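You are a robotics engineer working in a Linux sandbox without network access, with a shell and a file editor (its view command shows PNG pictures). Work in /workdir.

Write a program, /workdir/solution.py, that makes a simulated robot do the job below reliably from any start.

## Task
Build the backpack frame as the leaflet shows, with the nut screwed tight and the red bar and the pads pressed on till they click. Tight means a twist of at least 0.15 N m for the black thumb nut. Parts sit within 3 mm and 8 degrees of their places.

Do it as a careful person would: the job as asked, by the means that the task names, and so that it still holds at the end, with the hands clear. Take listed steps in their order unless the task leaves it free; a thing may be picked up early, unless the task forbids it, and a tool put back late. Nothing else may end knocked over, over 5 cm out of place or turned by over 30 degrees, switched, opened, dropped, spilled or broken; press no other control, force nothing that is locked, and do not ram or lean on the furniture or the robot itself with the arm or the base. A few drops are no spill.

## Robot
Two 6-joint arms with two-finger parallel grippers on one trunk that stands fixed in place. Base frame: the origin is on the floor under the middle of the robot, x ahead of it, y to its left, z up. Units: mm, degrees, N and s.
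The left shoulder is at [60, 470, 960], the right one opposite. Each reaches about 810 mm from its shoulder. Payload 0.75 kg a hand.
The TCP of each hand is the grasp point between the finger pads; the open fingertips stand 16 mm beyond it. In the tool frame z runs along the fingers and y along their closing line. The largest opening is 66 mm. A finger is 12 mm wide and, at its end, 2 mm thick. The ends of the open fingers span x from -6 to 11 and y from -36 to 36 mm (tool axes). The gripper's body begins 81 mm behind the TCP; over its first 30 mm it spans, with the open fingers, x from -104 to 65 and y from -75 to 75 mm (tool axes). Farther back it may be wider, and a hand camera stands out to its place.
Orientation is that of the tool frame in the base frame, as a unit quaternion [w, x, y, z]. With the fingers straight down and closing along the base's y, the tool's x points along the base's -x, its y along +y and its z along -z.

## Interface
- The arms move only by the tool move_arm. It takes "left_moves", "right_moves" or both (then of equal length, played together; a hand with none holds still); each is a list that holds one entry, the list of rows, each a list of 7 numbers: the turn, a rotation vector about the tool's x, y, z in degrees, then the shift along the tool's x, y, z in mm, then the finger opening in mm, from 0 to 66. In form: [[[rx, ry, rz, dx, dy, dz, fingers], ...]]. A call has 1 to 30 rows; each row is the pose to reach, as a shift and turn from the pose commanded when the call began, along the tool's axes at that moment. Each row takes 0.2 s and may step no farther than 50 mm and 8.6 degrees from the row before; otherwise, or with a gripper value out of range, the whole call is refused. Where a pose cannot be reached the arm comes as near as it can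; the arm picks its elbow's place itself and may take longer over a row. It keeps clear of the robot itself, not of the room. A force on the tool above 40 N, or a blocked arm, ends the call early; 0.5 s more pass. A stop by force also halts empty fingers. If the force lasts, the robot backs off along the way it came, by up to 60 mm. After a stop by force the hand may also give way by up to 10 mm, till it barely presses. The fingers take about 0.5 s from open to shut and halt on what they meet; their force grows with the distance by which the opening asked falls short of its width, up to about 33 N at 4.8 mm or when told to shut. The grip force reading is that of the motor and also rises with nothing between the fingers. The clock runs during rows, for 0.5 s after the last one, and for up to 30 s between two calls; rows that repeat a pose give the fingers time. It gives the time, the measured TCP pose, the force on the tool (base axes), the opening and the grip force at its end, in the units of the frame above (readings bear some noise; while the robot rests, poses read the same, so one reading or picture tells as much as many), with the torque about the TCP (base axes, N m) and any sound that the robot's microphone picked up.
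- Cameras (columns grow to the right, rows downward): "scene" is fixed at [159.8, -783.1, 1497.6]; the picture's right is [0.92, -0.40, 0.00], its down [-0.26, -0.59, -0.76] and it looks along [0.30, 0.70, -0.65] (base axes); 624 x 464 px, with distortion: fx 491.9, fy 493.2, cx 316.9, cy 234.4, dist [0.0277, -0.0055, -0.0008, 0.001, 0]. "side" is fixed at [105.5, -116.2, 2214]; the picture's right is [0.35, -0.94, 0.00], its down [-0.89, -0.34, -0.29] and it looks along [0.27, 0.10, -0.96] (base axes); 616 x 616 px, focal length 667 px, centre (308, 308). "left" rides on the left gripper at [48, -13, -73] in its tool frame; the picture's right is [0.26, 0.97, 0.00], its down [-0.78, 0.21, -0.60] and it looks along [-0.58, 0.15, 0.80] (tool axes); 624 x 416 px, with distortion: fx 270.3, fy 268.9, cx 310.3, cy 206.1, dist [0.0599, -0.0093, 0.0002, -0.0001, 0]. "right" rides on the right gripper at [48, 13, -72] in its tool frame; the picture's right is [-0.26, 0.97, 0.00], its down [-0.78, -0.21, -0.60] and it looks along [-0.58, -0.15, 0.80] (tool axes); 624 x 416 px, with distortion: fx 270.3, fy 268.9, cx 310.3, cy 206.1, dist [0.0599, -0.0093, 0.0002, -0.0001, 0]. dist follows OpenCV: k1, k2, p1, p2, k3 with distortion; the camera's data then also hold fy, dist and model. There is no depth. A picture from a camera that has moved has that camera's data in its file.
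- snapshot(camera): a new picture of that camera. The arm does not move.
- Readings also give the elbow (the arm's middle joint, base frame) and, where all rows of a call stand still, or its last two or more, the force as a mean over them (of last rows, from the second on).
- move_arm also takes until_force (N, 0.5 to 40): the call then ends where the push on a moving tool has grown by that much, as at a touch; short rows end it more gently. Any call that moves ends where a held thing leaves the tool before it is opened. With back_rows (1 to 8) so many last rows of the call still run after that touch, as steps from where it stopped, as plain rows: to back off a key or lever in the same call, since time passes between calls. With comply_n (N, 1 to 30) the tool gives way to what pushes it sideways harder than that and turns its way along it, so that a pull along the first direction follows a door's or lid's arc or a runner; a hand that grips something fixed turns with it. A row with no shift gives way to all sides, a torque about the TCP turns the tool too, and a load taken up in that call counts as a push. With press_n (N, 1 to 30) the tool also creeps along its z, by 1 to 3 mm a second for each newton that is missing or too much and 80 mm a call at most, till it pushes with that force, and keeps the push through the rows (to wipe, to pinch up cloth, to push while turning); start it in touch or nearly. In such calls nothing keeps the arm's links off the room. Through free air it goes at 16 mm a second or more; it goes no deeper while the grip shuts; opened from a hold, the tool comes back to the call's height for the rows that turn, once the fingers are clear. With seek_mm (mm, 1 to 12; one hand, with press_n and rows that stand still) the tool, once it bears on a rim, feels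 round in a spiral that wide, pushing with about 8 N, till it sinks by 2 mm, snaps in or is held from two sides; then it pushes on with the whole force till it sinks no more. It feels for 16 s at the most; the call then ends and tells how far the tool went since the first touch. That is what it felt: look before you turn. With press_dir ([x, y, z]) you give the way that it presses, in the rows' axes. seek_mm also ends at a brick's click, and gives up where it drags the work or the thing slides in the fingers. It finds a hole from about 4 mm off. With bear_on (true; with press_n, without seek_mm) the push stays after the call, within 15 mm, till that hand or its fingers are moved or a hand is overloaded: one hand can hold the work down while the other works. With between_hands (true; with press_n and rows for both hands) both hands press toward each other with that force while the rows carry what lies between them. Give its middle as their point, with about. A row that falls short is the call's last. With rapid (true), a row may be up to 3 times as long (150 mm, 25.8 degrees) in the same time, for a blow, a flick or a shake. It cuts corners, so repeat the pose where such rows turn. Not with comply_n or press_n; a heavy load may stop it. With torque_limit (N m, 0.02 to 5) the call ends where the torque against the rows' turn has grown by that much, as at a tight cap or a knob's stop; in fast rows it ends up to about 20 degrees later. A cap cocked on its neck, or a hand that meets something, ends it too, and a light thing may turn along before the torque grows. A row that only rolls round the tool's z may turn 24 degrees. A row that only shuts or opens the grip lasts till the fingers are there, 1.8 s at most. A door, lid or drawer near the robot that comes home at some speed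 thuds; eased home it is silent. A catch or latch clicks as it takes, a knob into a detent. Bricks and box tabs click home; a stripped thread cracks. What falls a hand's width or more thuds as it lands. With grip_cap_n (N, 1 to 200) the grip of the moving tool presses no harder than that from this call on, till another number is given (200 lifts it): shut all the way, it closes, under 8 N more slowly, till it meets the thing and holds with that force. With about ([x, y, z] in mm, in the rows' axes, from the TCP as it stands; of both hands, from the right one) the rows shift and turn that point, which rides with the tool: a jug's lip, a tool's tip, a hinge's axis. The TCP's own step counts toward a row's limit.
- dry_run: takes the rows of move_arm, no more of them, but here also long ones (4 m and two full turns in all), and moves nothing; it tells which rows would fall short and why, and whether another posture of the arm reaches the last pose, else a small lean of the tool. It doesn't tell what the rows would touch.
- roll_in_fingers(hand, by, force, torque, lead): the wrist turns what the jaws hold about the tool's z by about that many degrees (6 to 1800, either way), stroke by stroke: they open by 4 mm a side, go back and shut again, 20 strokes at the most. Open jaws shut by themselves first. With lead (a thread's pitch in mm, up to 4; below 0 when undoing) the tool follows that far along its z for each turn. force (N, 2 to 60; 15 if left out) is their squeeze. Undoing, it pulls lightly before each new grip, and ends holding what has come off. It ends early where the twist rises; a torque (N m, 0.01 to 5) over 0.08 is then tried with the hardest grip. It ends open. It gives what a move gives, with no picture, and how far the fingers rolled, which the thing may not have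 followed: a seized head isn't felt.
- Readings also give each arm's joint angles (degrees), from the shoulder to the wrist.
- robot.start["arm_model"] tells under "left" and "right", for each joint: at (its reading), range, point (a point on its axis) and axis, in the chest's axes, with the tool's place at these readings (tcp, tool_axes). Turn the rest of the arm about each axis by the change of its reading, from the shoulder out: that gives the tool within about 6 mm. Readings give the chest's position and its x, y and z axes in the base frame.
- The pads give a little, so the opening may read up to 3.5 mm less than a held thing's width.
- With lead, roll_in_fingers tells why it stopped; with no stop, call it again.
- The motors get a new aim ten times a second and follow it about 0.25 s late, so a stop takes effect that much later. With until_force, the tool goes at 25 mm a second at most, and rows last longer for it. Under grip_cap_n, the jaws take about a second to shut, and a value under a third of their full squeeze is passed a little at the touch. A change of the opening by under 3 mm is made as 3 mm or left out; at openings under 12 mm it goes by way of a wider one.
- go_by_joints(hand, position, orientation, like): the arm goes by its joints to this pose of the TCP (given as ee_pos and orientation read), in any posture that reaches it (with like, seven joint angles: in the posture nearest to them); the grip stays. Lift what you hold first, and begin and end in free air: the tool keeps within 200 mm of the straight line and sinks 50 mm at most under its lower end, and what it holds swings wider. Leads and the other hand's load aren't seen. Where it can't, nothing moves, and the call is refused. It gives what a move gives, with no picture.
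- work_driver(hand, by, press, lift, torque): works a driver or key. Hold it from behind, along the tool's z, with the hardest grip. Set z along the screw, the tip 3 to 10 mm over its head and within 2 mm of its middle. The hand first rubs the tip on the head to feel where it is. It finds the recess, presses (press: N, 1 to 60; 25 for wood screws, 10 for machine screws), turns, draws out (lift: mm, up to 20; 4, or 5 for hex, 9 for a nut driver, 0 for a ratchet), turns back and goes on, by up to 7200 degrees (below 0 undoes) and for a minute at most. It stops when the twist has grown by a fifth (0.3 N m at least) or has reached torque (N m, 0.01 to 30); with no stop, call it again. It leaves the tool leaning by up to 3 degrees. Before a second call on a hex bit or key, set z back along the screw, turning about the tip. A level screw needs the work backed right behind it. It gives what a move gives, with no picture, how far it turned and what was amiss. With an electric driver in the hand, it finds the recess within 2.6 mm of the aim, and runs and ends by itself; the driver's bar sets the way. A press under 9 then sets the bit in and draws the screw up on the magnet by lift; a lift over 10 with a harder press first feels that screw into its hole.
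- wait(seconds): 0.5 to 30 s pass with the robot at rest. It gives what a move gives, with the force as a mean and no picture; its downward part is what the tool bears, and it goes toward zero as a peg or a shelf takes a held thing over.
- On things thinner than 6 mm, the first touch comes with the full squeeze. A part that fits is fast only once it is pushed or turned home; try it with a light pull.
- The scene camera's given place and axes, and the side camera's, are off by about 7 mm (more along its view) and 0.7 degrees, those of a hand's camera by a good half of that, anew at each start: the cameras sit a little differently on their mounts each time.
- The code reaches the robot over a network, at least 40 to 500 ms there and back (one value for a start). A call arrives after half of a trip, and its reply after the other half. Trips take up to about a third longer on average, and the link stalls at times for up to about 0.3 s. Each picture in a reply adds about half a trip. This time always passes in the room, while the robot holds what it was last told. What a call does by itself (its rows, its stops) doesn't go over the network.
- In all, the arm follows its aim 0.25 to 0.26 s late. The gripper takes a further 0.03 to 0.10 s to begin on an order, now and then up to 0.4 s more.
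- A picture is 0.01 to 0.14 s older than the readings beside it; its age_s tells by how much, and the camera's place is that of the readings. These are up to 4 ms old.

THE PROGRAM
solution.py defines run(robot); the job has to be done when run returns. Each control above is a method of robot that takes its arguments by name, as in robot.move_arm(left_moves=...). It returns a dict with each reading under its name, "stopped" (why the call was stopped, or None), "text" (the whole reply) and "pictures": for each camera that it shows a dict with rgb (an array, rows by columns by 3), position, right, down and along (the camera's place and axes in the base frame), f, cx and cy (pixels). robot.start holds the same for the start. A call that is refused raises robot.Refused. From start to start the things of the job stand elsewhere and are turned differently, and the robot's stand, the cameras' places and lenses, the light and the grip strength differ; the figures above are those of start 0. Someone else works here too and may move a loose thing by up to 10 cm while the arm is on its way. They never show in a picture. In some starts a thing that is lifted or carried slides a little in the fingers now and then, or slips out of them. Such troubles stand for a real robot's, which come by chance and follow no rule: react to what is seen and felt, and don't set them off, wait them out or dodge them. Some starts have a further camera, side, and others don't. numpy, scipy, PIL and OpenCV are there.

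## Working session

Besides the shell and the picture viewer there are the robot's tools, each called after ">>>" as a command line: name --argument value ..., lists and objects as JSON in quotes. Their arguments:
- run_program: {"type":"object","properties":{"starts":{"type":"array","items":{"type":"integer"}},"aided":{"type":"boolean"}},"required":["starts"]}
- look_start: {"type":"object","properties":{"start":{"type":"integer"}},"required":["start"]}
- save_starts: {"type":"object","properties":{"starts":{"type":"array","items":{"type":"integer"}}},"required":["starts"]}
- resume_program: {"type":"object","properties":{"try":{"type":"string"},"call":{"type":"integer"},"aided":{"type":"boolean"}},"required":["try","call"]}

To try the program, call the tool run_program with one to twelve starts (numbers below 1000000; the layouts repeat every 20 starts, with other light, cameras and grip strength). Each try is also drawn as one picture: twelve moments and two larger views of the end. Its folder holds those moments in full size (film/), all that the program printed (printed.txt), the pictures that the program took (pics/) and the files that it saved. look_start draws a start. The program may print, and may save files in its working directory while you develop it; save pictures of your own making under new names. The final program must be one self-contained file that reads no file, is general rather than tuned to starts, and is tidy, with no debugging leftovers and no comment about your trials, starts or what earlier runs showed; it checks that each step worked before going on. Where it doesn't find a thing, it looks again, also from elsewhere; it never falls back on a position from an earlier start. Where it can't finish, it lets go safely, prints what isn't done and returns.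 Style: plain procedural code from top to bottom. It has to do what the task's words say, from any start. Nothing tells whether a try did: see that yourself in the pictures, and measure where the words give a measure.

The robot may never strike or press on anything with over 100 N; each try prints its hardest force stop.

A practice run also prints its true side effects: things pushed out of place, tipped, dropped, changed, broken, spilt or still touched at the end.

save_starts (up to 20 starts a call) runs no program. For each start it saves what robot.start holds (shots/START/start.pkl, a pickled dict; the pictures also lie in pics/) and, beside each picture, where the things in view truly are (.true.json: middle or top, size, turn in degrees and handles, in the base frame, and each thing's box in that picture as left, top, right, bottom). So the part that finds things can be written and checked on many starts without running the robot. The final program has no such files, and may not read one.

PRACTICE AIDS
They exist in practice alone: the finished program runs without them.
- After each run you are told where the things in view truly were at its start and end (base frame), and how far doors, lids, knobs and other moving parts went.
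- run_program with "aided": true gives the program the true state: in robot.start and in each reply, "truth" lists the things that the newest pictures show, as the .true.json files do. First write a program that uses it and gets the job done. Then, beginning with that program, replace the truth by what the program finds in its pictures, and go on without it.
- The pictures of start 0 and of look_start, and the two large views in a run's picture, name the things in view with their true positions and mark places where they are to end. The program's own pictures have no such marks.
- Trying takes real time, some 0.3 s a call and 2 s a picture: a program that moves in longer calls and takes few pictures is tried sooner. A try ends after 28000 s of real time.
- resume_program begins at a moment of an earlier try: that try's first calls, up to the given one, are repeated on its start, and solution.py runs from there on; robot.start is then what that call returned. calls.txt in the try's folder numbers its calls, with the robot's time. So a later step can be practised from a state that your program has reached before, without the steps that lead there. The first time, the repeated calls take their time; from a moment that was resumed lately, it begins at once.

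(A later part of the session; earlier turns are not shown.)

```bash
cd /workdir && cat src/10_geometry.py src/20_arms.py
```

```text
"""Builds the backpack frame: two stays, the red bar, the hip plate, the nut and three pads.

The hand cameras find every part by fitting its outline.  The frame sheet doubles as the
target on which both arms are calibrated, and it is slid to wherever the arm at work reaches it.
Units are mm, degrees and N; poses are 4 x 4 matrices.
"""
import cv2
import numpy as np
from scipy.sparse import coo_matrix, csgraph
from scipy.spatial import ConvexHull
from scipy.spatial.transform import Rotation

UP = np.array([0.0, 0.0, 1.0])
FINGERS_DOWN = np.diag([-1.0, 1.0, -1.0])
HANDS = ("left", "right")


class Trouble(Exception):
    """The job cannot be finished."""


class Mishap(Exception):
    """A step went wrong and is worth another try."""


class Awkward(Mishap):
    """A part has to be laid down and taken anew."""


# ---------------------------------------------------------------- poses

def turn(v):
    return cv2.Rodrigues(np.radians(np.asarray(v, float)))[0]


def turn_of(R):
    return Rotation.from_matrix(R).as_rotvec(degrees=True)


def pose(p=(0, 0, 0), R=None):
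    T = np.eye(4)
    T[:3, 3] = p
    if R is not None:
        T[:3, :3] = R
    return T


def flat(x, y, z, yaw):
    return pose((x, y, z), turn((0, 0, yaw)))


def inv(T):
    return pose(-T[:3, :3].T @ T[:3, 3], T[:3, :3].T)


def apply(T, P):
    return np.asarray(P, float) @ T[:3, :3].T + T[:3, 3]


def twist(x):
    return pose(x[:3], turn(x[3:]))


def untwist(T):
    return np.r_[T[:3, 3], turn_of(T[:3, :3])]


def raised(T, height):
    return pose(height * UP) @ T


def wrap(angle, period=360):
    return (angle + period / 2) % period - period / 2


def heading(v):
    return np.degrees(np.arctan2(v[1], v[0]))


def yaw_of(T):
    return heading(T[:3, 0])


def tilt_of(T):
    return np.degrees(np.arccos(np.clip(T[2, 2], -1, 1)))


def levelled(T):
    return flat(*T[:3, 3], yaw_of(T))


def hand_pose(p, yaw, lean=0.0, toward=None):
    """Fingers down at p, the camera looking toward yaw, the fingers swung out by lean."""
    a = np.radians(yaw if toward is None else toward)
    return pose(p, turn(lean * np.array([np.sin(a), -np.cos(a), 0])) @ turn((0, 0, yaw)) @ FINGERS_DOWN)


def lean_and_yaw(T):
    """A hand's orientation as a level rotation vector after a turn about the vertical."""
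    axis = np.cross(-UP, T[:3, 2])
    size = np.linalg.norm(axis)
    lean = axis / max(size, 1e-9) * np.degrees(np.arctan2(size, -T[2, 2]))
    return lean, heading((turn(-lean) @ T[:3, :3] @ FINGERS_DOWN)[:, 0])


# ---------------------------------------------------------------- the arms' model

UPPER_ARM, FOREARM, HAND_LENGTH = 305.9, 300.0, 200.0
SHOULDER_END = 80.3      # the upper arm's farthest swing from the vertical
JOINT_GIVE = np.array([0.145, 0.145, 0.14, 0.6, 0.6, 0.6])     # degrees per N m
ARM = {}                 # per hand: what was commanded, what is read, the camera's mount, the load
WORLD = {}               # the calibration and where the things are

# The calibration vector holds, for each arm, the joints' offsets and sag, the shift and tilt of
# its foot and the error of its camera's mount; then the sheet's x, y, z and yaw.
ARM_SPREAD = np.r_[1.5, 1, 1, 2.5, 2, 2.5, 0, .05, .12, .5, .5, 0, 4, 3, 2, .3, .4, 0, .3, .3, .3, .25, .25, .2]
SHEET_AT = slice(48, 52)


def arm_slice(hand):
    return slice(0, 24) if hand == "left" else slice(24, 48)


def links(hand, q):
    """Points and axes of the six joints, and the tool's pose, for the joint angles q."""
    shoulder = ARM[hand]["shoulder"]
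    waist = turn((0, 0, q[0]))
    elbow = shoulder + UPPER_ARM * (waist @ turn((0, q[1], 0)))[:, 2]
    forearm = waist @ turn((0, q[1] + q[2], 0))
    wrist = elbow + FOREARM * forearm[:, 2]
    rolled = forearm @ turn((0, 0, q[3]))
    R = rolled @ turn((0, q[4], 0)) @ turn((0, 0, q[5]))
    points = np.array([shoulder, shoulder, elbow, wrist, wrist, wrist])
    axes = np.array([UP, waist[:, 1], waist[:, 1], forearm[:, 2], rolled[:, 1], R[:, 2]])
    return points, axes, pose(wrist + HAND_LENGTH * R[:, 2], R)


def forward(hand, q):
    return links(hand, q)[2]


def joints(hand, T):
    """Joint angles for a tool pose; out of reach, those of the stretched arm."""
    w = T[:3, 3] - HAND_LENGTH * T[:3, 2] - ARM[hand]["shoulder"]
    c = np.clip((w @ w - UPPER_ARM ** 2 - FOREARM ** 2) / (2 * UPPER_ARM * FOREARM), -1, 1)
    bend = np.degrees(np.arccos(c))
    swing = heading((w[2], np.hypot(w[0], w[1]))) - heading((UPPER_ARM + FOREARM * c, FOREARM * np.sqrt(1 - c * c)))
    M = (turn((0, 0, heading(w))) @ turn((0, swing + bend, 0))).T @ T[:3, :3]
    return np.array([heading(w), swing, bend, heading(M[:, 2]), np.degrees(np.arccos(np.clip(M[2, 2], -1, 1))),
                     heading((-M[2, 0], M[2, 1]))])


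def weight_torques(hand, q):
    points, axes, T = links(hand, q)
    masses = (((points[1] + points[2]) / 2, 0.8), ((points[2] + points[3]) / 2, 0.8), (apply(T, (-5, 0, -130)), 0.9))
    moments = np.array([[(c[1] * m, -c[0] * m, m) for c, m in masses[first:]] + [(0, 0, 0)] * first
                        for first in (0, 0, 1, 2, 2, 2)]).sum(1)
    about = moments[:, :2] - moments[:, 2:] * np.c_[points[:, 1], -points[:, 0]]
    return -0.00981 * (about * axes[:, :2]).sum(1)


def true_pose(hand, q, calibration=None):
    """Where the tool truly is when its joints read q."""
    c = (WORLD["x"] if calibration is None else calibration)[arm_slice(hand)]
    foot = pose(ARM[hand]["shoulder"])
    return foot @ twist(c[12:18]) @ inv(foot) @ forward(hand, q + c[:6] + c[6:12] * weight_torques(hand, q))


def joints_for(hand, T):
    """What the joints read when the tool truly is at T."""
    c = WORLD["x"][arm_slice(hand)]
    foot = pose(ARM[hand]["shoulder"])
    q = joints(hand, foot @ inv(twist(c[12:18])) @ inv(foot) @ T) - c[:6]
    q -= c[6:12] * weight_torques(hand, q)
    q[5] = wrap(q[5])
    return q


def mount(hand, calibration=None):
    c = (WORLD["x"] if calibration is None else calibration)[arm_slice(hand)]
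    return twist(c[18:]) @ ARM[hand]["mount"]


def tool(hand):
    return true_pose(hand, ARM[hand]["read"])


def sheet_pose(calibration=None):
    return flat(*(WORLD["x"] if calibration is None else calibration)[SHEET_AT])


def slack(hand, T):
    """Degrees that the tightest joint has to spare at T; below zero the pose is not to be used."""
    q = joints_for(hand, T)
    return min(SHOULDER_END - 2 - q[1], (q[2] - 14) / 2, (150 - q[2]) / 2, (q[4] - 15) / 2, (120 - q[4]) / 2,
               (168 - abs(q[5])) / 2, (80 - abs(q[3])) / 2)


# ---------------------------------------------------------------- moving

def quaternion_pose(p, q):
    return pose(p, Rotation.from_quat([q[1], q[2], q[3], q[0]]).as_matrix())


def note(reply):
    """Keeps a reply's readings."""
    for hand in HANDS:
        arm = ARM[hand]
        arm["read"] = joints(hand, quaternion_pose(reply[hand + "_ee_pos"], reply[hand + "_orientation"]))
        arm["width"] = reply[hand + "_gripper_width"]
        arm["torque"] = np.array(reply[hand + "_wrist_torque"])
    WORLD["heard"] += str(reply.get("heard") or "")


def trail(hand, q, way):
    """How far joints that came from the direction way (+1 or -1) rest from their command."""
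    load = weight_torques(hand, q)
    sag = np.array([0, 0.14, 0.13, 0.6, 0, 0]) * load
    return sag - way * np.array([0.14, 0.03 + 0.1 * abs(load[1]), 0.42, 0.18, 0.25, 0.2])


def send(robot, hand, commands, opening=None, rest=1):
    """Runs the arm through joint commands."""
    arm = ARM[hand]
    if opening is not None:
        arm["opening"] = float(opening)
    commands = [within_limits(q) for q in list(commands) + [commands[-1]] * rest]
    for first in range(0, len(commands), 30):
        part = commands[first:first + 30]
        start = inv(forward(hand, arm["command"]))
        steps = [untwist(start @ forward(hand, q)) for q in part]
        rows = [[*map(float, s[3:]), *map(float, s[:3]), arm["opening"]] for s in steps]
        reply = robot.move_arm(**{hand + "_moves": [rows]})
        note(reply)
        arm.update(command=part[-1], lost=bool(reply["stopped"]) or "out of reach" in reply["text"])
        if arm["holds"] and arm["width"] < arm["holds"]["gripped"] - 4:
            raise Mishap(f"the {arm['holds']['name']} slipped out of the fingers")
        if arm["lost"]:
            raise Mishap(f"the {hand} arm stopped short")


def anchor(robot, hand):
    """After a stop, gives the arm an absolute command where it stands, so that its command is known again."""
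    arm = ARM[hand]
    if not arm["lost"]:
        return
    q = within_limits(arm["read"] - trail(hand, arm["read"], np.zeros(6)))
    T = forward(hand, q)
    x, y, z, w = Rotation.from_matrix(T[:3, :3]).as_quat()
    try:
        note(robot.go_by_joints(hand=hand, position=T[:3, 3].tolist(), orientation=[w, x, y, z]))
    except robot.Refused:
        q = arm["read"]
    arm.update(command=q, way=np.zeros(6), lost=False)


def within_limits(q):
    return np.clip(q, (-170, -80, 7, -170, 3, -173), (170, SHOULDER_END, 165, 170, 124, 173))


def path(hand, goal, step):
    """Joint angles on the way to the true pose goal: the wrist goes straight, the yaw the way the joint allows."""
    start, q0, q1 = tool(hand), ARM[hand]["read"], joints_for(hand, goal)
    (lean0, yaw0), (lean1, yaw1) = lean_and_yaw(start), lean_and_yaw(goal)
    expected = (q1[0] - q0[0]) - (q1[5] - q0[5])
    spin = expected + wrap(yaw1 - yaw0 - expected)
    wrist0, wrist1 = (T[:3, 3] - HAND_LENGTH * T[:3, 2] for T in (start, goal))
    span = max(np.linalg.norm(goal[:3, 3] - start[:3, 3]), np.linalg.norm(wrist1 - wrist0))
    count = int(max(span / step, (abs(spin) + np.linalg.norm(lean1 - lean0)) / min(6, step / 2))) + 1
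    out = []
    for t in np.arange(1, count + 1) / count:
        R = turn(lean0 + t * (lean1 - lean0)) @ turn((0, 0, yaw0 + t * spin)) @ FINGERS_DOWN
        p = wrist0 + t * (wrist1 - wrist0) + HAND_LENGTH * R[:, 2]
        p[2] = start[2, 3] + t * (goal[2, 3] - start[2, 3])
        out.append(joints_for(hand, pose(p, R)))
    return out


def follow(robot, hand, angles, opening=None):
    """Leads the joints through these readings, with each joint's sag and friction allowed for."""
    arm = ARM[hand]
    begin, way = arm["read"], arm["way"]
    extra = (begin - arm["command"] - trail(hand, begin, way)) * np.abs(way)
    extreme, commands = begin, []
    for q in angles:
        going = np.abs(q - extreme) > 0.06
        way = np.where(going, np.sign(q - extreme), way)
        extreme = np.where(going, q, extreme)
        kept = np.clip(extra, -0.8, 0.8) * np.clip(1.2 - np.abs(q - begin) / 12, 0, 1) * (way == arm["way"])
        commands.append(q - trail(hand, q, way) - kept)
    arm["way"] = way
    send(robot, hand, commands, opening)


def move(robot, hand, goal, step=25.0, opening=None):
    anchor(robot, hand)
    follow(robot, hand, path(hand, goal, step), opening)


def miss_of(hand, goal, point=(0, 0, 0), onward=-UP):
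    """How far a point of the tool is from where it should be, across and along onward, and the turn in degrees."""
    now = tool(hand)
    d = apply(now, point) - apply(goal, point)
    return np.linalg.norm(np.cross(d, onward)), d @ onward, np.linalg.norm(turn_of(now[:3, :3] @ goal[:3, :3].T))


def settle(robot, hand, goal, side=0.8, point=(0, 0, 0), onward=-UP, opening=None):
    """Runs up to a near goal again and again, every joint from the side it will go on from, till it is met."""
    arm = ARM[hand]
    anchor(robot, hand)
    q, back = joints_for(hand, goal), joints_for(hand, pose(-7 * onward) @ goal)
    if np.abs(back - arm["read"]).max() > 4:
        move(robot, hand, pose(-7 * onward) @ goal, 8, opening)
    way = np.where(q >= back, 1.0, -1.0)
    back -= way * np.array([0.2, 0.2, 0.3, 0.4, 0.4, 0.4])
    behind = trail(hand, q, way)
    for stroke in range(8):
        send(robot, hand, [back - trail(hand, q, -way)] * 2 + list(np.linspace(back, q, 4) - behind), opening)
        arm["way"] = way
        across, along, angle = miss_of(hand, goal, point, onward)
        if across < side + 0.08 * stroke and abs(along) < 1.2 and angle < 0.8:
            return
        behind += (arm["read"] - q) * (0.8 if stroke == 0 else 0.35)


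def go_on(robot, hand, start, goal, step=3.0):
    """Carries a settled command on from start to goal; as no joint turns back, the tool keeps its line."""
    change = joints_for(hand, goal) - joints_for(hand, start)
    count = int(np.linalg.norm((goal - start)[:3, 3]) / step) + 1
    send(robot, hand, ARM[hand]["command"] + np.outer(np.arange(1, count + 1) / count, change))


def bearing_down(hand, force):
    """What to add to the joint commands so that the soft arm presses straight down with this force."""
    points, axes, T = links(hand, ARM[hand]["read"])
    return JOINT_GIVE * (np.cross(axes, T[:3, 3] - points) @ (-force * UP)) / 1000


def set_fingers(robot, hand, opening):
    anchor(robot, hand)
    send(robot, hand, [ARM[hand]["command"]], opening)
    return ARM[hand]["width"]
```

```bash
cd /workdir && cat src/30_shapes.py src/40_vision.py
```

```text
# ---------------------------------------------------------------- shapes

def ring(a, b, r, z, at=(0, 0)):
    """Corners of a rounded a x b rectangle at height z."""
    arc = np.radians(np.linspace(0, 90, 7)) if r > 0 else np.zeros(1)
    corners = [np.c_[sx * (a / 2 - r) + r * np.cos(arc + k * np.pi / 2), sy * (b / 2 - r) + r * np.sin(arc + k * np.pi / 2)]
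               for k, (sx, sy) in enumerate(((1, 1), (-1, 1), (-1, -1), (1, -1)))]
    return np.c_[np.vstack(corners) + at, np.full(4 * len(arc), z)]


def disc(d, z, at=(0, 0), n=24):
    w = np.arange(n) * 2 * np.pi / n
    return np.c_[at[0] + d / 2 * np.cos(w), at[1] + d / 2 * np.sin(w), np.full(n, z)]


def solid(look, *rings, unseen=None):
    """A convex piece; look names the contrast at its outline, unseen picks edges that show none."""
    V = np.vstack(rings)
    hull = ConvexHull(V)
    faces = hull.equations[:, :3]
    pairs = [(np.delete(tri, k), faces[[i, j]]) for i, (tri, beside) in enumerate(zip(hull.simplices, hull.neighbors))
             for k, j in enumerate(beside) if j > i and faces[i] @ faces[j] < 0.99999]
    ends, normals = np.array([p[0] for p in pairs]), np.array([p[1] for p in pairs])
    keep = ~unseen(V[ends]) if unseen else np.ones(len(ends), bool)
    return dict(look=look, V=V, ends=ends[keep], normals=normals[keep], planes=np.unique(hull.equations.round(5), axis=0))


def box(look, a, b, low, high, at=(0, 0), r=0, unseen=None):
    return solid(look, ring(a, b, r, low, at), ring(a, b, r, high, at), unseen=unseen)


def mark(look, V):
    """A flat figure on a top face."""
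    V = np.asarray(V, float)
    ends = np.c_[np.arange(len(V)), np.roll(np.arange(len(V)), -1)]
    ends = ends[np.linalg.norm(V[ends[:, 1]] - V[ends[:, 0]], axis=1) > 1e-6]
    out = np.cross(V[ends[:, 1]] - V[ends[:, 0]], UP)
    return dict(look=look, V=V, ends=ends, out=out / np.linalg.norm(out, axis=1, keepdims=True))


def sheet_shape():
    """Origin in the middle of the top face, x toward the pegs."""
    def sill(E):
        return (np.abs(E[:, :, 2]).max(1) < 0.01) & (np.abs(E[:, 0, 0] - E[:, 1, 0]) < 0.01)

    shape = [mark("light", ring(300, 180, 22, 0)), box("dark", 7.6, 29.9, 0, 6.9, (-18, 0)),
             solid("dark", disc(32, 0, (-82, 0)), disc(32, 13.1, (-82, 0))),
             solid(None, disc(17, 13, (-82, 0), 8), disc(9, 28, (-82, 0), 8))]
    for s in (-1, 1):
        peg = (122, 28 * s)
        shape += [box("dark", 28.9, 19.3, 0, 15, (-126.6, 62 * s), unseen=sill),
                  box("dark", 21.8, 19.3, 0, 15, (11, 62 * s), unseen=sill), box("dark", 29.9, 7.6, 0, 6.9, (62, 27 * s)),
                  solid("dark", disc(6.9, 0, peg, 12), disc(6.9, 9.6, peg, 12), disc(4.8, 11, peg, 12))]
    return shape


def finger(opening, side, back):
    """Corners of one finger from its tip to the tool's z = back."""
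    tip = np.array([[-1.67, 0, 15.7], [8.28, 0, 15.7], [8.28, 1.78, 15.7], [-1.67, 1.78, 15.7]])
    far = np.array([[-14.21, 3.42, -20], [15.52, 3.42, -20], [15.52, 17.19, -20], [-14.21, 17.19, -20]])
    return (np.vstack([tip, tip + (15.7 - back) / 35.7 * (far - tip)]) + (0, opening / 2, 0)) * (1, side, 1)


def knuckle(opening, side):
    a = np.radians(np.arange(-30, 121, 15))
    x, z = np.r_[13.5 + 15 * np.cos(a), 22.5, -15, -15], np.r_[-52.5 + 15 * np.sin(a), -75, -75, -52.5]
    return np.vstack([np.c_[x, np.full(len(x), side * (opening / 2 + y)), z] for y in (14, 26)])


def stay_shape():
    rings = [disc(d, x, (0, 5), 16)[:, [2, 0, 1]] for d, x in ((6.8, -125), (9.7, -121.8), (9.7, 121.8), (6.8, 125))]
    return [solid("copper", *rings)]


def bar_shape():
    """The arrow points along -y."""
    top = np.vstack([ring(155.8, 33.9, 0, 16)[:2], ring(155.8, 33.9, 4.5, 16)[14:]])
    return [mark("red", top), mark("white", [(0, -10.6, 16), (15.9, 9.9, 16), (-15.9, 9.9, 16)]), box(None, 154, 32, 0, 15.9)]


def plate_shape():
    slots = [mark("hole", ring(6.25, 26, 0, 5, (x, 0))) for x in (-66, 66)]
    return [box("teal", 169.3, 47.5, 0, 5, r=18), mark("hole", ring(15.3, 15.3, 0, 5))] + slots


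def nut_shape():
    return [solid("black", disc(25.1, 0.3), disc(25.1, 10.7), disc(23, 11.7)), mark("dark", disc(8.5, 11.7, n=12))]


def pad_shape(a, b, height, r, edge):
    levels = ((1.9, 0), (0, 2.8), (0, height - edge), (0.3 * edge, height - 0.3 * edge), (edge, height))
    return [solid("foam", *[ring(a - 2 * inset, b - 2 * inset, r - inset, z) for inset, z in levels])]


# Each kind of part has its origin in the middle of its underside and x along its length.
# lies: the usual height of the underside; tips: how far above the underside the fingertips take it.
KINDS = {
    "stay": dict(shape=stay_shape(), size=(250, 10, 10), corner=0, colour="copper", count=2, hand="right", lies=756, tips=1.5),
    "bar": dict(shape=bar_shape(), size=(156, 34, 16), corner=2, colour="red", count=1, hand="left", lies=747, tips=5),
    "plate": dict(shape=plate_shape(), size=(170, 48, 5), corner=18, colour="teal", count=1, hand="left", lies=755, tips=-3),
    "lumbar pad": dict(shape=pad_shape(73.8, 46.0, 21.6, 10.0, 3.4), size=(74, 46, 22), corner=10, colour="dark", count=1,
                       hand="left", lies=747, tips=6),
    "shoulder pad": dict(shape=pad_shape(65.3, 31.3, 17.4, 9.5, 2.3), size=(66, 32, 18), corner=10, colour="dark", count=2,
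                         hand="left", lies=747, tips=5),
    "nut": dict(shape=nut_shape(), size=(25, 25, 12), corner=12.5, colour="dark", count=1, hand="left", lies=746, tips=3.5),
}
# The turn of a round part about its own axis cannot be seen.
UNSEEN_TURN = {"stay": 3, "nut": 5}
# The bar may lie either way round, and the nut may lean steeply on the edge of its board.
POSTURES = {"bar": [(0, 0, 0, 0, 0, yaw) for yaw in (0, 180)],
            "nut": [(-y / 9, x / 9, 0, x, y, 0) for x, y in ((0, 0), (28, 0), (-28, 0), (0, 28), (0, -28))]}
SHEET = dict(shape=sheet_shape(), size=(300, 180, 3), corner=22, colour="sheet", lies=740)


# ---------------------------------------------------------------- fitting outlines in pictures

# Mixes of red, green and blue that are higher inside a piece than around it.
CONTRAST = dict(dark=[(-.33, -.33, -.33)], light=[(1, 0, 0)], white=[(0, 1, 0)], red=[(1, -1.3, 0)], teal=[(-1.1, 0, 1)],
                hole=[(1, -.5, -.5), (0, -.5, -.5)], copper=[(1, 0, -1.4)], foam=[(0, -.6, .3), (1.6, -2.4, .8), (-1.1, 0, 1.1)],
                black=[(0, -1, 0), (1, -1, 0), (-.7, 0, .7)])
CONTRAST["near foam"] = CONTRAST["foam"] + [(-.6, -.6, -.6), (.6, .6, .6)]     # close up, the fuzzy rim may be the lighter side


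def project(view, P):
    x, y = P[..., 0] / P[..., 2], P[..., 1] / P[..., 2]
    k1, k2, p1, p2, k3 = view["dist"]
    r = np.minimum(x * x + y * y, 3.0)
    g = 1 + r * (k1 + r * (k2 + r * k3))
    return np.stack([view["f"] * (x * g + 2 * p1 * x * y + p2 * (r + 2 * x * x)) + view["cx"],
                     view["fy"] * (y * g + p1 * (r + 2 * y * y) + 2 * p2 * x * y) + view["cy"]], -1)


def in_sight(view, C):
    """Pixels of the camera-frame points C, and which of them are in the picture and clear of the fingers."""
    uv = project(view, np.maximum(C, (-np.inf, -np.inf, 1)))
    height, width = view["hidden"].shape
    u, v = np.clip(uv[..., 0] + 0.5, 0, width - 1).astype(int), np.clip(uv[..., 1] + 0.5, 0, height - 1).astype(int)
    return uv, (C[..., 2] > 20) & ~view["hidden"][v, u], (v, u)


def hidden_by_fingers(view, camera_on_tool, opening):
    mask = np.zeros(view["rgb"].shape[:2], np.uint8)
    t = np.linspace(0, 1, 12)[:, None, None, None]
    for V in [finger(opening, s, -72) for s in (-1, 1)] + [knuckle(opening, s) for s in (-1, 1)]:
        C = apply(inv(camera_on_tool), (V[:, None] * t + V[None] * (1 - t)).reshape(-1, 3))
        cv2.fillConvexPoly(mask, cv2.convexHull(project(view, C[C[:, 2] > 3]).round().astype(np.int32)), 1)
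    return cv2.dilate(mask, cv2.getStructuringElement(cv2.MORPH_ELLIPSE, (9, 9))) > 0


def view_of(picture, gains=(1, 1, 1)):
    view = dict(picture, dist=np.array(picture.get("dist", np.zeros(5)), float), fy=picture.get("fy", picture["f"]))
    axes = np.array([picture["right"], picture["down"], picture["along"]]).T
    view["told"] = pose(picture["position"], Rotation.from_matrix(axes).as_matrix())
    colour = picture["rgb"].astype(np.float32) * np.float32(gains)
    view["colour"] = colour / np.float32(np.percentile(colour[::4, ::4].mean(2), 90))
    view["hidden"] = np.pad(np.zeros(np.subtract(colour.shape[:2], 8), bool), 4, constant_values=True)
    return view


def entry(piece, eye, P):
    """Where the rays from eye to P (at 1) enter a convex piece; inf where they miss it."""
    a = piece["planes"][:, :3] @ eye + piece["planes"][:, 3]
    b = (P - eye) @ piece["planes"][:, :3].T
    t = -a / np.where(b == 0, 1e-12, b)
    first, last = np.where(b < 0, t, 0).max(1), np.where(b >= 0, t, np.inf).min(1)
    return np.where(first < last, first, np.inf)


def outline(view, shape, T, others=(), gap=5.0):
    """Samples of the visible outline of a shape at T; others are (shape, pose) that may hide it. Camera frame."""
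    eye, rows = inv(T)[:3, 3], []
    for k, piece in enumerate(shape):
        E = piece["V"][piece["ends"]]
        if "planes" in piece:
            facing = ((eye - E[:, 0])[:, None] * piece["normals"]).sum(2)
            edges, out = np.flatnonzero(facing[:, 0] * facing[:, 1] < 0), piece["normals"].sum(1)
        else:
            edges, out = np.flatnonzero(eye[2] > E[:, 0, 2]), piece["out"]
        if piece["look"] is None or not len(edges):
            continue
        E, C = E[edges], apply(T, E[edges])
        z = np.maximum(C[..., 2], 25)
        length = np.minimum(np.linalg.norm(C[:, 0, :2] / z[:, :1] - C[:, 1, :2] / z[:, 1:], axis=1) * view["f"], 900)
        n = np.maximum(np.round(length / gap), 1).astype(int)
        i = np.repeat(np.arange(len(E)), n)
        t = (np.arange(len(i)) - (np.cumsum(n) - n)[i] + 0.5) / n[i]
        t = t * z[i, 0] / (t * z[i, 0] + (1 - t) * z[i, 1])
        d = E[i, 1] - E[i, 0]
        rows.append(np.c_[E[i, 0] + t[:, None] * d, d, out[edges][i], np.minimum(length / n / gap, 1)[i], np.full(len(i), k), edges[i], t])
    S = np.vstack(rows)
    S = S[in_sight(view, apply(T, S[:, :3]))[1]]
    P, d, owner = S[:, :3], S[:, 3:6] / np.linalg.norm(S[:, 3:6], axis=1, keepdims=True), S[:, 10].astype(int)
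    C, looks = apply(T, P), np.array([str(piece["look"]) for piece in shape])[owner]
    aside = np.cross(d, P - eye)
    aside *= np.sign((aside * S[:, 6:9]).sum(1, keepdims=True)) / (np.linalg.norm(aside, axis=1, keepdims=True) + 1e-9)
    aside *= C[:, 2:] * 2.5 / view["f"]
    clear = np.ones(len(S), bool)
    for k, piece in enumerate(shape):
        if "planes" in piece:
            t = entry(piece, eye, P + aside)
            clear &= (owner == k) | ~((t < 0.98) | np.isfinite(t) & (looks == piece["look"]))
    for other, where in others:
        X = inv(where) @ T
        for piece in other:
            if "planes" in piece:
                t = entry(piece, apply(X, eye), apply(X, np.vstack([P + aside, P - aside]))).reshape(2, -1).min(0)
                clear &= ~((t < 1) | np.isfinite(t) & (looks == piece["look"]))
    uv = project(view, C)
    normal = (project(view, apply(T, P + 0.1 * d)) - uv)[:, ::-1] * (1, -1)
    normal /= np.linalg.norm(normal, axis=1, keepdims=True) + 1e-12
    normal *= np.sign((normal * (project(view, apply(T, P + aside)) - uv)).sum(1, keepdims=True))
    return dict(P=P[clear], uv=uv[clear], normal=normal[clear], weight=S[clear, 9], look=looks[clear], owner=owner[clear], edge=S[clear, 11].astype(int), t=S[clear, 12])


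def slopes(view, o, reach):
    """The fall of contrast along each sample's normal, in half pixels up to reach either way."""
    s = np.arange(-reach - 2, reach + 2.01, 0.5)
    along = o["normal"][:, ::-1] * (-1, 1)
    uv = o["uv"][:, None] + s[:, None] * o["normal"][:, None]
    colour = sum(cv2.remap(view["colour"], np.float32(uv + k * along[:, None]), None, cv2.INTER_LINEAR,
                           borderMode=cv2.BORDER_REPLICATE) for k in (-1, 0, 1))
    fall = (colour[:, :-4] + colour[:, 1:-3] - colour[:, 3:-1] - colour[:, 4:]) / 6
    g = np.zeros(fall.shape[:2], np.float32)
    for look in set(o["look"]):
        g[o["look"] == look] = (fall[o["look"] == look] @ np.transpose(CONTRAST[look])).max(2)
    return s[2:-2], g


def find_edges(view, o, reach):
    """Each sample's distance to the nearest good edge, in pixels, and how clear that edge is."""
    s, g = slopes(view, o, reach)
    peak = np.zeros_like(g)
    peak[:, 1:-1] = np.where((g[:, 1:-1] >= g[:, :-2]) & (g[:, 1:-1] > g[:, 2:]), g[:, 1:-1], 0)
    k = np.clip(np.argmax(np.sqrt(np.maximum(peak, 0)) * np.exp(-0.5 * (s / reach) ** 2), 1), 1, len(s) - 2)
    i = np.arange(len(k))
    a, b, c = g[i, k - 1], g[i, k], g[i, k + 1]
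    return s[k] + 0.25 * np.clip((a - c) / np.minimum(a - 2 * b + c, -1e-9), -1, 1), np.clip((peak[i, k] - 0.02) / 0.06, 0, 1)


def jacobian(view, o, T, x):
    """Pixels along the normals per unit of the twist x, for a shape at T @ twist(x)."""
    base = project(view, apply(T @ twist(x), o["P"]))
    return np.array([((project(view, apply(T @ twist(x + d), o["P"])) - base) * o["normal"]).sum(1)
                     for d in 0.01 * np.eye(6)]).T / 0.01


def rough_twists(view, shape, T, spread, others, keep):
    """The most promising twists, found by trying many against blurred edges."""
    o = outline(view, shape, T, others, gap=7)
    if len(o["P"]) < 8:
        return []
    J, root, rng = jacobian(view, o, T, np.zeros(6)), np.linalg.cholesky(spread), np.random.default_rng(0)
    J = J @ root
    s, g = slopes(view, o, int(np.clip(2.5 * np.linalg.norm(J, axis=1).max(), 6, 70)))
    X = rng.normal(size=(1500, 6))
    for blur, scatter in ((5, 0.35), (3, 0.15), (2, 0.07), (1, 0)):
        soft = cv2.GaussianBlur(cv2.dilate(np.clip(g, 0, 0.2), np.ones((1, 2 * blur + 1))), (0, 1), blur * 1.5)
        k = np.clip(np.round((X @ J.T - s[0]) * 2).astype(int), 0, len(s) - 1)
        best = X[np.argsort(0.001 * (X ** 2).sum(1) - soft[np.arange(len(g)), k] @ o["weight"] / o["weight"].sum())[:25]]
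        X = np.repeat(best, 60, 0) + rng.normal(size=X.shape) * scatter * rng.random((len(X), 1))
    return list(best[:keep] @ root.T)


def refine(view, shape, T, spread, others, x):
    prior = np.linalg.inv(spread)
    for reach in (8, 5, 3, 2, 2):
        o = outline(view, shape, T @ twist(x), others)
        if len(o["P"]) < 8:
            return None
        (off, clear), J, step = find_edges(view, o, reach), jacobian(view, o, T, x), np.zeros(6)
        for scale in (reach, reach / 2, reach / 3, reach / 3):
            w = clear * o["weight"] / (1 + ((off - J @ step) / scale) ** 2) ** 2 / (reach / 2) ** 2
            information = J.T @ (w[:, None] * J) + prior
            step = np.linalg.solve(information, J.T @ (w * off) - prior @ x)
        x = x + step
    met = (np.abs(off - J @ step) < 1.0) * clear * o["weight"]
    return dict(T=T @ twist(x), x=x, met=met.sum(), share=met.sum() / o["weight"].sum(), surprise=x @ prior @ x, o=o, r=off - J @ step, q=clear,
                spread=np.linalg.inv(information))


def fit(view, shape, T, spread, others=(), tries=2):
    """The shape's pose in the camera frame near T, given the covariance spread of its twist; None if out of sight."""
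    starts = [np.zeros(6)] + rough_twists(view, shape, T, spread, others, tries)
    found = [f for f in (refine(view, shape, T, spread, others, x) for x in starts) if f]
    return max(found, key=lambda f: f["met"] * f["share"] - 0.3 * f["surprise"], default=None)


def spread_of(*deviations):
    return np.diag(np.square(deviations, dtype=float))


def carried(spread, T):
    """The covariance of a twist in one frame, seen as a twist of the frame T within it."""
    A = np.array([untwist(inv(T) @ twist(d) @ T) for d in 0.001 * np.eye(6)]).T / 0.001
    return A @ spread @ A.T
```

```bash
cd /workdir && cat src/45_maps.py src/50_looking.py src/60_survey.py
```

```text
# ---------------------------------------------------------------- the table seen from above

CELL, MAP_CORNER, MAP_SIZE = 2.0, np.array([200.0, -760.0]), (350, 760)
MAP_XY = np.stack(np.meshgrid(*map(np.arange, MAP_SIZE), indexing="ij"), -1) * CELL + MAP_CORNER
TABLE, BOARD = 740.0, 8.0    # the height of the mat, and the thickness of the boards on it
MAT_HUE = (-0.37, -0.18)     # log(red / green) and log(blue / green) where the sheet is grey


def hues(colour):
    light = np.log(cv2.GaussianBlur(colour, (0, 0), 0.8) + 0.01)
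    return light[..., 0] - light[..., 1], light[..., 2] - light[..., 1]


def white_balance(view):
    a, b = hues(view["colour"])
    mat = (np.abs(a - MAT_HUE[0]) < 0.2) & (np.abs(b - MAT_HUE[1]) < 0.15) & (view["colour"].mean(2) > 0.25)
    if mat.sum() < 2000:
        return np.ones(3)
    return np.exp([MAT_HUE[0] - np.median(a[mat]), 0, MAT_HUE[1] - np.median(b[mat])])


def classes(view):
    """For each colour, a picture that is 1 where it shows."""
    if "classes" not in view:
        a, b = hues(view["colour"])
        mat = (a > -0.6) & (a < -0.16) & (b > -0.35) & (b < -0.04)
        wood = (a > 0.08) & (a < 0.34) & (b > -0.46) & (b < -0.15)
        light = view["colour"].mean(2)
        ground = light[(mat | wood) & ~view["hidden"]]
        light = light / (np.percentile(ground, 65) if len(ground) > 3000 else 0.6)
        grey = np.hypot(a - 0.01, b - 0.02) < 0.15
        copper = cv2.morphologyEx(np.uint8((a > 0.1) & (a < 0.75) & (b < -0.5)), cv2.MORPH_CLOSE, np.ones((7, 7)))
        view["classes"] = dict(mat=mat, wood=wood & (light > 0.5), ground=mat | wood, sheet=grey & (light > 1.05), copper=copper, red=(a > 0.6) & (b > -0.25),
                               teal=(a < -0.6) & (b > -0.12), dark=grey & (light < 1.4) | (light < 0.33) & (np.abs(a) < 0.5) & ~mat)
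    return view["classes"]


def from_above(view, colour, z):
    """The map of one colour on the level z: 1 or 0 where this view shows it, nan elsewhere."""
    if z not in view.setdefault("levels", {}):
        view["levels"][z] = in_sight(view, apply(inv(camera(view)), np.dstack([MAP_XY, np.full(MAP_SIZE, z)])))[1:]
    seen, pixels = view["levels"][z]
    return np.where(seen, np.float32(classes(view)[colour][pixels]), np.float32("nan"))


def agreed(views, colour, levels, share, unseen):
    """The map of where more than that share of the views show a colour; unseen stands where none shows anything."""
    stack = np.array([from_above(view, colour, z) for view in views for z in levels])
    seen = np.isfinite(stack).sum(0)
    return np.where(seen > 0, np.nansum(stack, 0) > share * seen, unseen)


def footprint(kind, T, grow=0.0):
    a, b, _ = kind["size"]
    return apply(T, ring(a + 2 * grow, b + 2 * grow, max(kind["corner"] + grow, 0), 0))[:, :2]


def painted(outlines):
    """A map that is set inside the convex outlines."""
    image = np.zeros(MAP_SIZE, np.uint8)
    for points in outlines:
        cells = np.round((np.asarray(points)[:, :2] - MAP_CORNER) / CELL)[:, ::-1].astype(np.int32)
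        cv2.fillConvexPoly(image, cv2.convexHull(cells), 1)
    return image > 0


def at_cells(image, xy):
    cells = np.clip(np.round((xy - MAP_CORNER) / CELL).astype(int), 0, np.subtract(MAP_SIZE, 1))
    return image[cells[..., 0], cells[..., 1]]


def likely_places(views, kind, taken, count):
    """Flat poses at which a kind's footprint best matches its colour, away from the outlines taken."""
    a, b, height = kind["size"]
    levels = [kind["lies"] + height * share for share in ((0.3, 0.7) if height > 10 else (0.8,))]
    shown = np.float32(np.where(painted(taken), 0, agreed(views, kind["colour"], levels, 0.7, 0.3)))
    bare = np.maximum(agreed(views, "ground", levels, 0.3, 0.5), painted([] if kind is SHEET else [footprint(SHEET, sheet_pose())]))
    crowded = np.float32(np.maximum(shown, 0.7 - 0.7 * bare))
    reach = int(np.hypot(a, b) / 2 / CELL) + 8
    x, y = np.mgrid[-reach:reach + 1, -reach:reach + 1] * CELL
    best, best_yaw = np.full(MAP_SIZE, -1.0), np.zeros(MAP_SIZE)
    for yaw in np.arange(0, 180, 180 if a == b else np.clip(np.degrees(0.5 * b / a), 2, 8)):
        c, s, r = np.cos(np.radians(yaw)), np.sin(np.radians(yaw)), kind["corner"]
        out = np.hypot(np.maximum(np.abs(c * x + s * y) - a / 2 + r, 0), np.maximum(np.abs(c * y - s * x) - b / 2 + r, 0)) - r
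        inside, around = out <= 0, (out > 3) & (out < 11)
        score = cv2.filter2D(shown, -1, np.float32(inside / inside.sum())) - cv2.filter2D(crowded, -1, np.float32(around / around.sum()))
        best, best_yaw = np.maximum(score, best), np.where(score > best, yaw, best_yaw)
    best[np.linalg.norm(MAP_XY - ARM[views[0]["hand"]]["shoulder"][:2], axis=2) > 800] = -1
    places = []
    while len(places) < count and best.max() > 0.3:
        cell = np.unravel_index(best.argmax(), MAP_SIZE)
        places.append(flat(*MAP_XY[cell], kind["lies"], best_yaw[cell]))
        best[painted([footprint(kind, places[-1], min(8, 0.3 * b))])] = -1
    return places


def smoothed(image, operation, size):
    return cv2.morphologyEx(np.uint8(image), operation, cv2.getStructuringElement(cv2.MORPH_ELLIPSE, (size, size))) > 0


def patches(image, least):
    """The points of each connected patch of at least that area."""
    count, labels = cv2.connectedComponents(np.uint8(image))
    return [MAP_XY[labels == k] for k in range(1, count) if (labels == k).sum() * CELL ** 2 >= least]


def room_in(image):
    """For each cell, how far it is to the nearest set one."""
    return CELL * cv2.distanceTransform(np.uint8(~image), cv2.DIST_L2, 5)


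def map_table(views):
    """Maps the mat, the boards on it, and whatever else a sliding sheet would hit."""
    green = agreed(views, "mat", [TABLE], 0.3, 0.5)
    mat = painted([np.vstack(patches(smoothed(green == 1, cv2.MORPH_OPEN, 7), 4000))])
    wood = smoothed(agreed(views, "wood", [TABLE + BOARD], 0.5, 0), cv2.MORPH_OPEN, 5) & (room_in(~mat) > 16)
    boards = painted([cv2.boxPoints(cv2.minAreaRect(np.float32(points))) for points in patches(smoothed(wood, cv2.MORPH_CLOSE, 31), 8000)])
    movable = painted([footprint(SHEET, sheet_pose(), 12)] + [footprint(part, part["pose"], 14) for part in WORLD["parts"]])
    behind = MAP_XY[..., 0] > sheet_pose()[0, 3]
    other = smoothed(np.where(behind, green < 1, (green == 0) & (room_in(~mat) > 8)) & ~movable, cv2.MORPH_OPEN, 9)
    WORLD.update({"mat": mat, "by boards": room_in(boards) < 6, "fixed": boards | other})


# ---------------------------------------------------------------- cameras and calibration

def set_up(robot):
    start = robot.start
    WORLD.update(x=np.zeros(52), P=spread_of(*ARM_SPREAD, *ARM_SPREAD, 0, 0, 1, 0), parts=[], views=[], heard="")
    for hand in HANDS:
        shoulder = np.round(start["chest position"]) + start["arm_model"][hand]["point"][1]
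        ARM[hand] = dict(shoulder=shoulder, opening=66.0, lost=True, way=np.zeros(6), holds=None)
    note(start)
    for hand in HANDS:
        arm, view = ARM[hand], view_of(start["pictures"][hand])
        arm["mount"] = arm["told mount"] = inv(forward(hand, arm["read"])) @ view["told"]
        arm["gains"] = white_balance(view)
        find_mount(hand, start["pictures"][hand])


def find_mount(hand, picture):
    """Finds the camera's place on the hand from the open fingers in its picture."""
    arm = ARM[hand]
    tips = [solid("dark", finger(arm["width"], s, -20), unseen=lambda E: E[:, :, 2].max(1) < 0) for s in (-1, 1)]
    told = inv(arm["told mount"])
    found = fit(view_of(picture), tips, told, carried(spread_of(3.5, 3.5, 7, 0.4, 0.4, 0.4), told), tries=5)
    if found and found["met"] > arm.get("mount met", 20):
        arm.update({"mount": inv(found["T"]), "mount met": found["met"]})


def view_from(hand, picture):
    arm = ARM[hand]
    view = view_of(picture, arm["gains"])
    view.update(hand=hand, q=joints(hand, view["told"] @ inv(arm["told mount"])))
    view["hidden"] |= hidden_by_fingers(view, arm["mount"], arm["width"])
    return view


def look(robot, hand):
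    view = view_from(hand, robot.snapshot(camera=hand)["pictures"][hand])
    ARM[hand]["read"] = view["q"]
    return view


def camera(view, calibration=None):
    return true_pose(view["hand"], view["q"], calibration) @ mount(view["hand"], calibration)


def doubt_sheet(shift, angle):
    """The sheet may have slid by about so much."""
    WORLD["P"][SHEET_AT, SHEET_AT] += spread_of(shift, shift, 0.05, angle)


def fit_sheet(view):
    """Fits the sheet where the calibration expects it, without adopting the result."""
    x = WORLD["x"]
    T = inv(camera(view)) @ sheet_pose()
    J = np.zeros((6, 52))
    for k in np.r_[arm_slice(view["hand"]), SHEET_AT]:
        d = x + 0.001 * np.eye(52)[k]
        J[:, k] = untwist(inv(T) @ inv(camera(view, d)) @ sheet_pose(d)) / 0.001
    spread = J @ WORLD["P"] @ J.T + carried(spread_of(0.25, 0.25, 0.25, 0.08, 0.08, 0.08), T)
    found = fit(view, SHEET["shape"], T, spread, in_the_way(view), tries=3)
    return found and dict(found, gain=WORLD["P"] @ J.T @ np.linalg.inv(spread), before=spread)


def adopt_sheet(found):
    """A Kalman step on both the arm's calibration and the sheet's place."""
    if not found or found["share"] < 0.6 or found["met"] < 30:
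        return False
    WORLD["x"] += found["gain"] @ found["x"]
    WORLD["P"] -= found["gain"] @ (found["before"] - found["spread"]) @ found["gain"].T
    WORLD["P"] = (WORLD["P"] + WORLD["P"].T) / 2
    return True


def place_of(part):
    if part["state"] == "held":
        return tool(part["hand"]) @ part["pose"]
    return sheet_pose() @ part["pose"] if part["state"] == "fitted" else part["pose"]


def in_the_way(view, but=SHEET):
    """The other things that may hide an outline, in the camera's frame."""
    things = [(part["shape"], place_of(part)) for part in WORLD["parts"] if part is not but]
    if but is not SHEET:
        things.append((SHEET["shape"], sheet_pose()))
    return [(shape, inv(camera(view)) @ T) for shape, T in things]


def fit_part(view, part, tries=3):
    """Fits a part where it is expected, without adopting the result."""
    T, shape = inv(camera(view)) @ place_of(part), part["shape"]
    if part["state"] != "loose" and shape[0]["look"] == "foam":
        shape = [dict(shape[0], look="near foam")]
    seen = np.arange(6) != UNSEEN_TURN.get(part["name"])
    part["spread"] = part["spread"] * np.outer(seen, seen)
    own = part["state"] == "held" and part["hand"] == view["hand"]
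    spread = part["spread"] + carried(spread_of(0.4, 0.4, 0.4, 0.12, 0.12, 0.12), T) * (0.01 if own else 1)
    found = fit(view, shape, T, spread, in_the_way(view, part), tries)
    return found and dict(found, gain=part["spread"] @ np.linalg.inv(spread), before=spread)


def adopt_part(part, found, share=0.6):
    if not found or found["share"] < share or found["met"] < 8:
        return False
    part["pose"] = part["pose"] @ twist(found["gain"] @ found["x"])
    part["spread"] = part["spread"] - found["gain"] @ (found["before"] - found["spread"]) @ found["gain"].T
    part["spread"] += spread_of(0.3, 0.3, 0.3, 0.6, 0.6, 0.3)
    return True


def coverage(view, kind, T):
    """The share of a thing's rim that a view shows."""
    a, b, height = kind["size"]
    t = np.linspace(-0.5, 0.5, 7)[:, None]
    rim = np.vstack([t * (a, 0, 0) + (0, s * b / 2, height) for s in (-1, 1)] + [t * (0, b, 0) + (s * a / 2, 0, height) for s in (-1, 1)])
    return in_sight(view, apply(inv(camera(view)) @ T, rim))[1].mean()


def find_sheet(view):
    """Searches a whole view for the sheet, either way round."""
    x, P, found = WORLD["x"].copy(), WORLD["P"].copy(), []
    for T in likely_places([view], SHEET, [], 3):
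        for yaw in (yaw_of(T), yaw_of(T) + 180):
            WORLD.update(x=np.r_[x[:48], T[0, 3], T[1, 3], x[50] or 743, wrap(yaw)], P=P.copy())
            doubt_sheet(15, 5)
            f = fit_sheet(view)
            if f and f["share"] > 0.8 and f["met"] > 70:
                found.append((f, WORLD["x"], WORLD["P"]))
    f, WORLD["x"], WORLD["P"] = max(found, key=lambda c: c[0]["met"], default=(None, x, P))
    return adopt_sheet(f)


def find_parts(views, names):
    """Searches the views for the parts of these kinds that are still missing."""
    for name, kind in KINDS.items():
        missing = kind["count"] - sum(part["name"] == name for part in WORLD["parts"])
        if name not in names or not missing:
            continue
        taken = [footprint(part, place_of(part), 2) for part in WORLD["parts"] if part["colour"] == kind["colour"]]
        if kind["colour"] == "dark":
            taken += [apply(sheet_pose(), piece["V"]) for piece in SHEET["shape"][1:]]
        found = []
        for T in likely_places(views, kind, taken, missing + 3):
            ways = [confirmed(views, name, T @ twist(np.array(x))) for x in POSTURES.get(name, [(0, 0, 0, 0, 0, 0)])]
            found += sorted(filter(None, ways), key=lambda part: -part["score"])[:1]
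        for part in sorted(found, key=lambda part: -part["score"]):
            beside = [other for other in WORLD["parts"] if np.linalg.norm(place_of(other)[:3, 3] - part["pose"][:3, 3]) < 16]
            if missing and not beside:
                WORLD["parts"].append(part)
                missing -= 1


def loosely(kind, doubt):
    """The spread of a part whose rim may be off by about so much anywhere."""
    pitch, roll = np.degrees(np.array([2.25, 1.75]) * doubt / kind["size"][:2])
    return spread_of(doubt, doubt, doubt, roll, pitch, pitch)


def confirmed(views, name, T):
    """A loose part near T if its outline shows there in the best views, else None."""
    kind = KINDS[name]
    part = dict(kind, name=name, state="loose", pose=T, spread=loosely(kind, 4))
    met, shown = 0.0, 6.0
    for view in sorted(views, key=lambda view: np.linalg.norm((camera(view) - T)[:3, 3]) / 600 - coverage(view, kind, T))[:3]:
        found = coverage(view, kind, T) > (0.35 if met else 0.55) and fit_part(view, part)
        if found:
            adopt_part(part, found)
            met, shown = met + found["met"], shown + found["met"] / max(found["share"], 0.01)
    part["score"] = met / shown
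    return part if part["score"] > 0.62 else None

# ---------------------------------------------------------------- getting about and looking round

CLEAR = 825.0     # the height at which empty fingers pass over everything on the table
CARRIED = 790.0   # the same for the underside of a part, kept low in case it slips out


def lowest(part):
    return min(apply(place_of(part), piece["V"])[:, 2].min() for piece in part["shape"])


def passing_height(hand):
    part = ARM[hand]["holds"]
    return CLEAR if part is None else CARRIED + max(tool(hand)[2, 3] - lowest(part), 18)


def rise(robot, hand):
    now, clear = tool(hand), passing_height(hand)
    if now[2, 3] < clear - 3:
        move(robot, hand, raised(now, clear - now[2, 3]), 10)


def travel(robot, hand, goal, opening=None):
    """Up, across and down to goal."""
    clear = passing_height(hand)
    if np.linalg.norm((goal - tool(hand))[:2, 3]) > 15 or miss_of(hand, goal)[2] > 10:
        rise(robot, hand)
        if goal[2, 3] < clear - 3:
            move(robot, hand, raised(goal, clear - goal[2, 3]), opening=opening)
    move(robot, hand, goal, 25 if goal[2, 3] > clear - 3 else 10, opening)


def bearing(hand, p):
    return heading(np.subtract(p[:2], ARM[hand]["shoulder"][:2]))


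def vantage(hand, target, distance, yaw, lean=0):
    """A pose from which the camera sees target just beyond the fingertips, leaning out as far as the reach needs."""
    for out in range(lean, 61, 5):
        T = hand_pose((0, 0, 0), yaw, out, bearing(hand, target))
        T[:3, 3] = target - T[:3, :3] @ (48 - 0.25 * distance, 0, distance - 73)
        T[:3, 3] = np.maximum(T[:3, 3], (290, -np.inf, CLEAR - 10 + max(out - 25, 0)))
        if slack(hand, T) > 1:
            return T
    return None


def look_at(robot, hand, target, distance, yaw, lean=0):
    """A view of target with open fingers, or None if the arm has no place for it."""
    T = vantage(hand, np.asarray(target, float), distance, yaw, lean)
    if T is None:
        return None
    try:
        travel(robot, hand, T, opening=66)
    except Mishap:
        return None
    return look(robot, hand)


def park(robot, hand):
    goal = hand_pose((380, ARM[hand]["shoulder"][1] * 0.85, 930), 0)
    if np.linalg.norm((goal - tool(hand))[:3, 3]) > 20:
        travel(robot, hand, goal)


def see_sheet(view, shift=0.5):
    """Updates the sheet, which may have slid by about shift, from a view."""
    if view is None:
        return False
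    for doubt in (shift, shift + 12):
        before = WORLD["P"].copy()
        doubt_sheet(doubt, doubt / 2)
        if adopt_sheet(fit_sheet(view)):
            return True
        WORLD["P"] = before
    return False


def search_sheet(robot, hand):
    """Looks for the sheet from higher up, in widening circles."""
    middle = sheet_pose()[:3, 3] if WORLD["x"][50] else np.array([500, 0, TABLE])
    side = 1 if hand == "left" else -1
    for x, y, yaw in ((0, 0, 10), (0, 0, 60), (0, -130, 10), (0, 130, 10), (-100, 0, -20), (100, 0, 30)):
        view = look_at(robot, hand, middle + (x, y, 0), 320, -side * yaw)
        if view and (WORLD["x"][50] and see_sheet(view) or find_sheet(view)):
            return
    raise Trouble("the frame sheet was not found")


def calibrate(robot, hand):
    """Looks at the sheet from several sides, which calibrates this arm."""
    side = 1 if hand == "left" else -1
    good = 0
    for k, (along, across, distance, yaw, lean) in enumerate((
            (40, -30, 290, 45, 0), (20, -90, 230, -10, 0), (60, 0, 170, -65, 5), (0, 20, 190, 20, 25), (80, -20, 160, 95, 0),
            (0, 0, 260, -30, 10), (40, 0, 220, 60, 15))):
        target = sheet_pose()[:3, 3] + (across, side * along, 0)
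        view = look_at(robot, hand, target, distance, bearing(hand, target) + side * yaw, lean)
        if view and k == 0:
            find_mount(hand, view)
        if view and (adopt_sheet(fit_sheet(view)) or find_sheet(view)):
            WORLD["views"].append(view)
            good += 1
        if good == 5:
            return
    if good < 3:
        raise Trouble(f"the {hand} camera does not make out the frame sheet")


def lacking(names):
    return [name for name in names if sum(part["name"] == name for part in WORLD["parts"]) < KINDS[name]["count"]]


def survey(robot, hand, names, near=None):
    """Looks round the point near, then over this hand's side of the table, till these parts are found; returns the views."""
    side = 1 if hand == "left" else -1
    rounds = [(WORLD["home"], spots) for spots in (
        ((60, 290, 0), (-40, 290, 0), (-150, 290, 0), (-60, 330, -70)), ((-120, 150, -60), (-100, 420, 0), (60, 200, -70), (60, 430, 40)),
        ((-130, 0, -30), (0, 0, 0), (130, 100, 0), (0, 300, -90), (-160, 300, 90)))]
    if near is not None:
        rounds = [(near, ((0, 0, 0), (-40, 0, -70))), (near, ((-90, 0, 0), (0, -80, 0), (0, 90, -60), (70, 0, 30)))] + rounds
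    views = []
    for middle, spots in rounds:
        for x, y, yaw in spots:
            target = (middle[0] + x, middle[1] + side * y, TABLE + 3)
            views += filter(None, [look_at(robot, hand, target, 290 if middle is WORLD["home"] else 240, side * yaw)])
        if views:
            find_parts(views, names)
        if not lacking(names):
            return views
    raise Trouble("not found: " + ", ".join(lacking(names)))


def look_round(robot):
    """Calibrates both arms, finds all parts and maps the table."""
    set_up(robot)
    seen = any(find_sheet(view_from(hand, robot.start["pictures"][hand])) for hand in ("right", "left"))
    park(robot, "left")
    if not seen:
        search_sheet(robot, "right")
    for hand in ("right", "left"):
        calibrate(robot, hand)
        WORLD["home"] = WORLD["x"][[48, 49, 51]]
        WORLD["views"] += survey(robot, hand, [name for name in KINDS if KINDS[name]["hand"] == hand])
        if hand == "right":
            park(robot, hand)
    map_table(WORLD.pop("views"))
```

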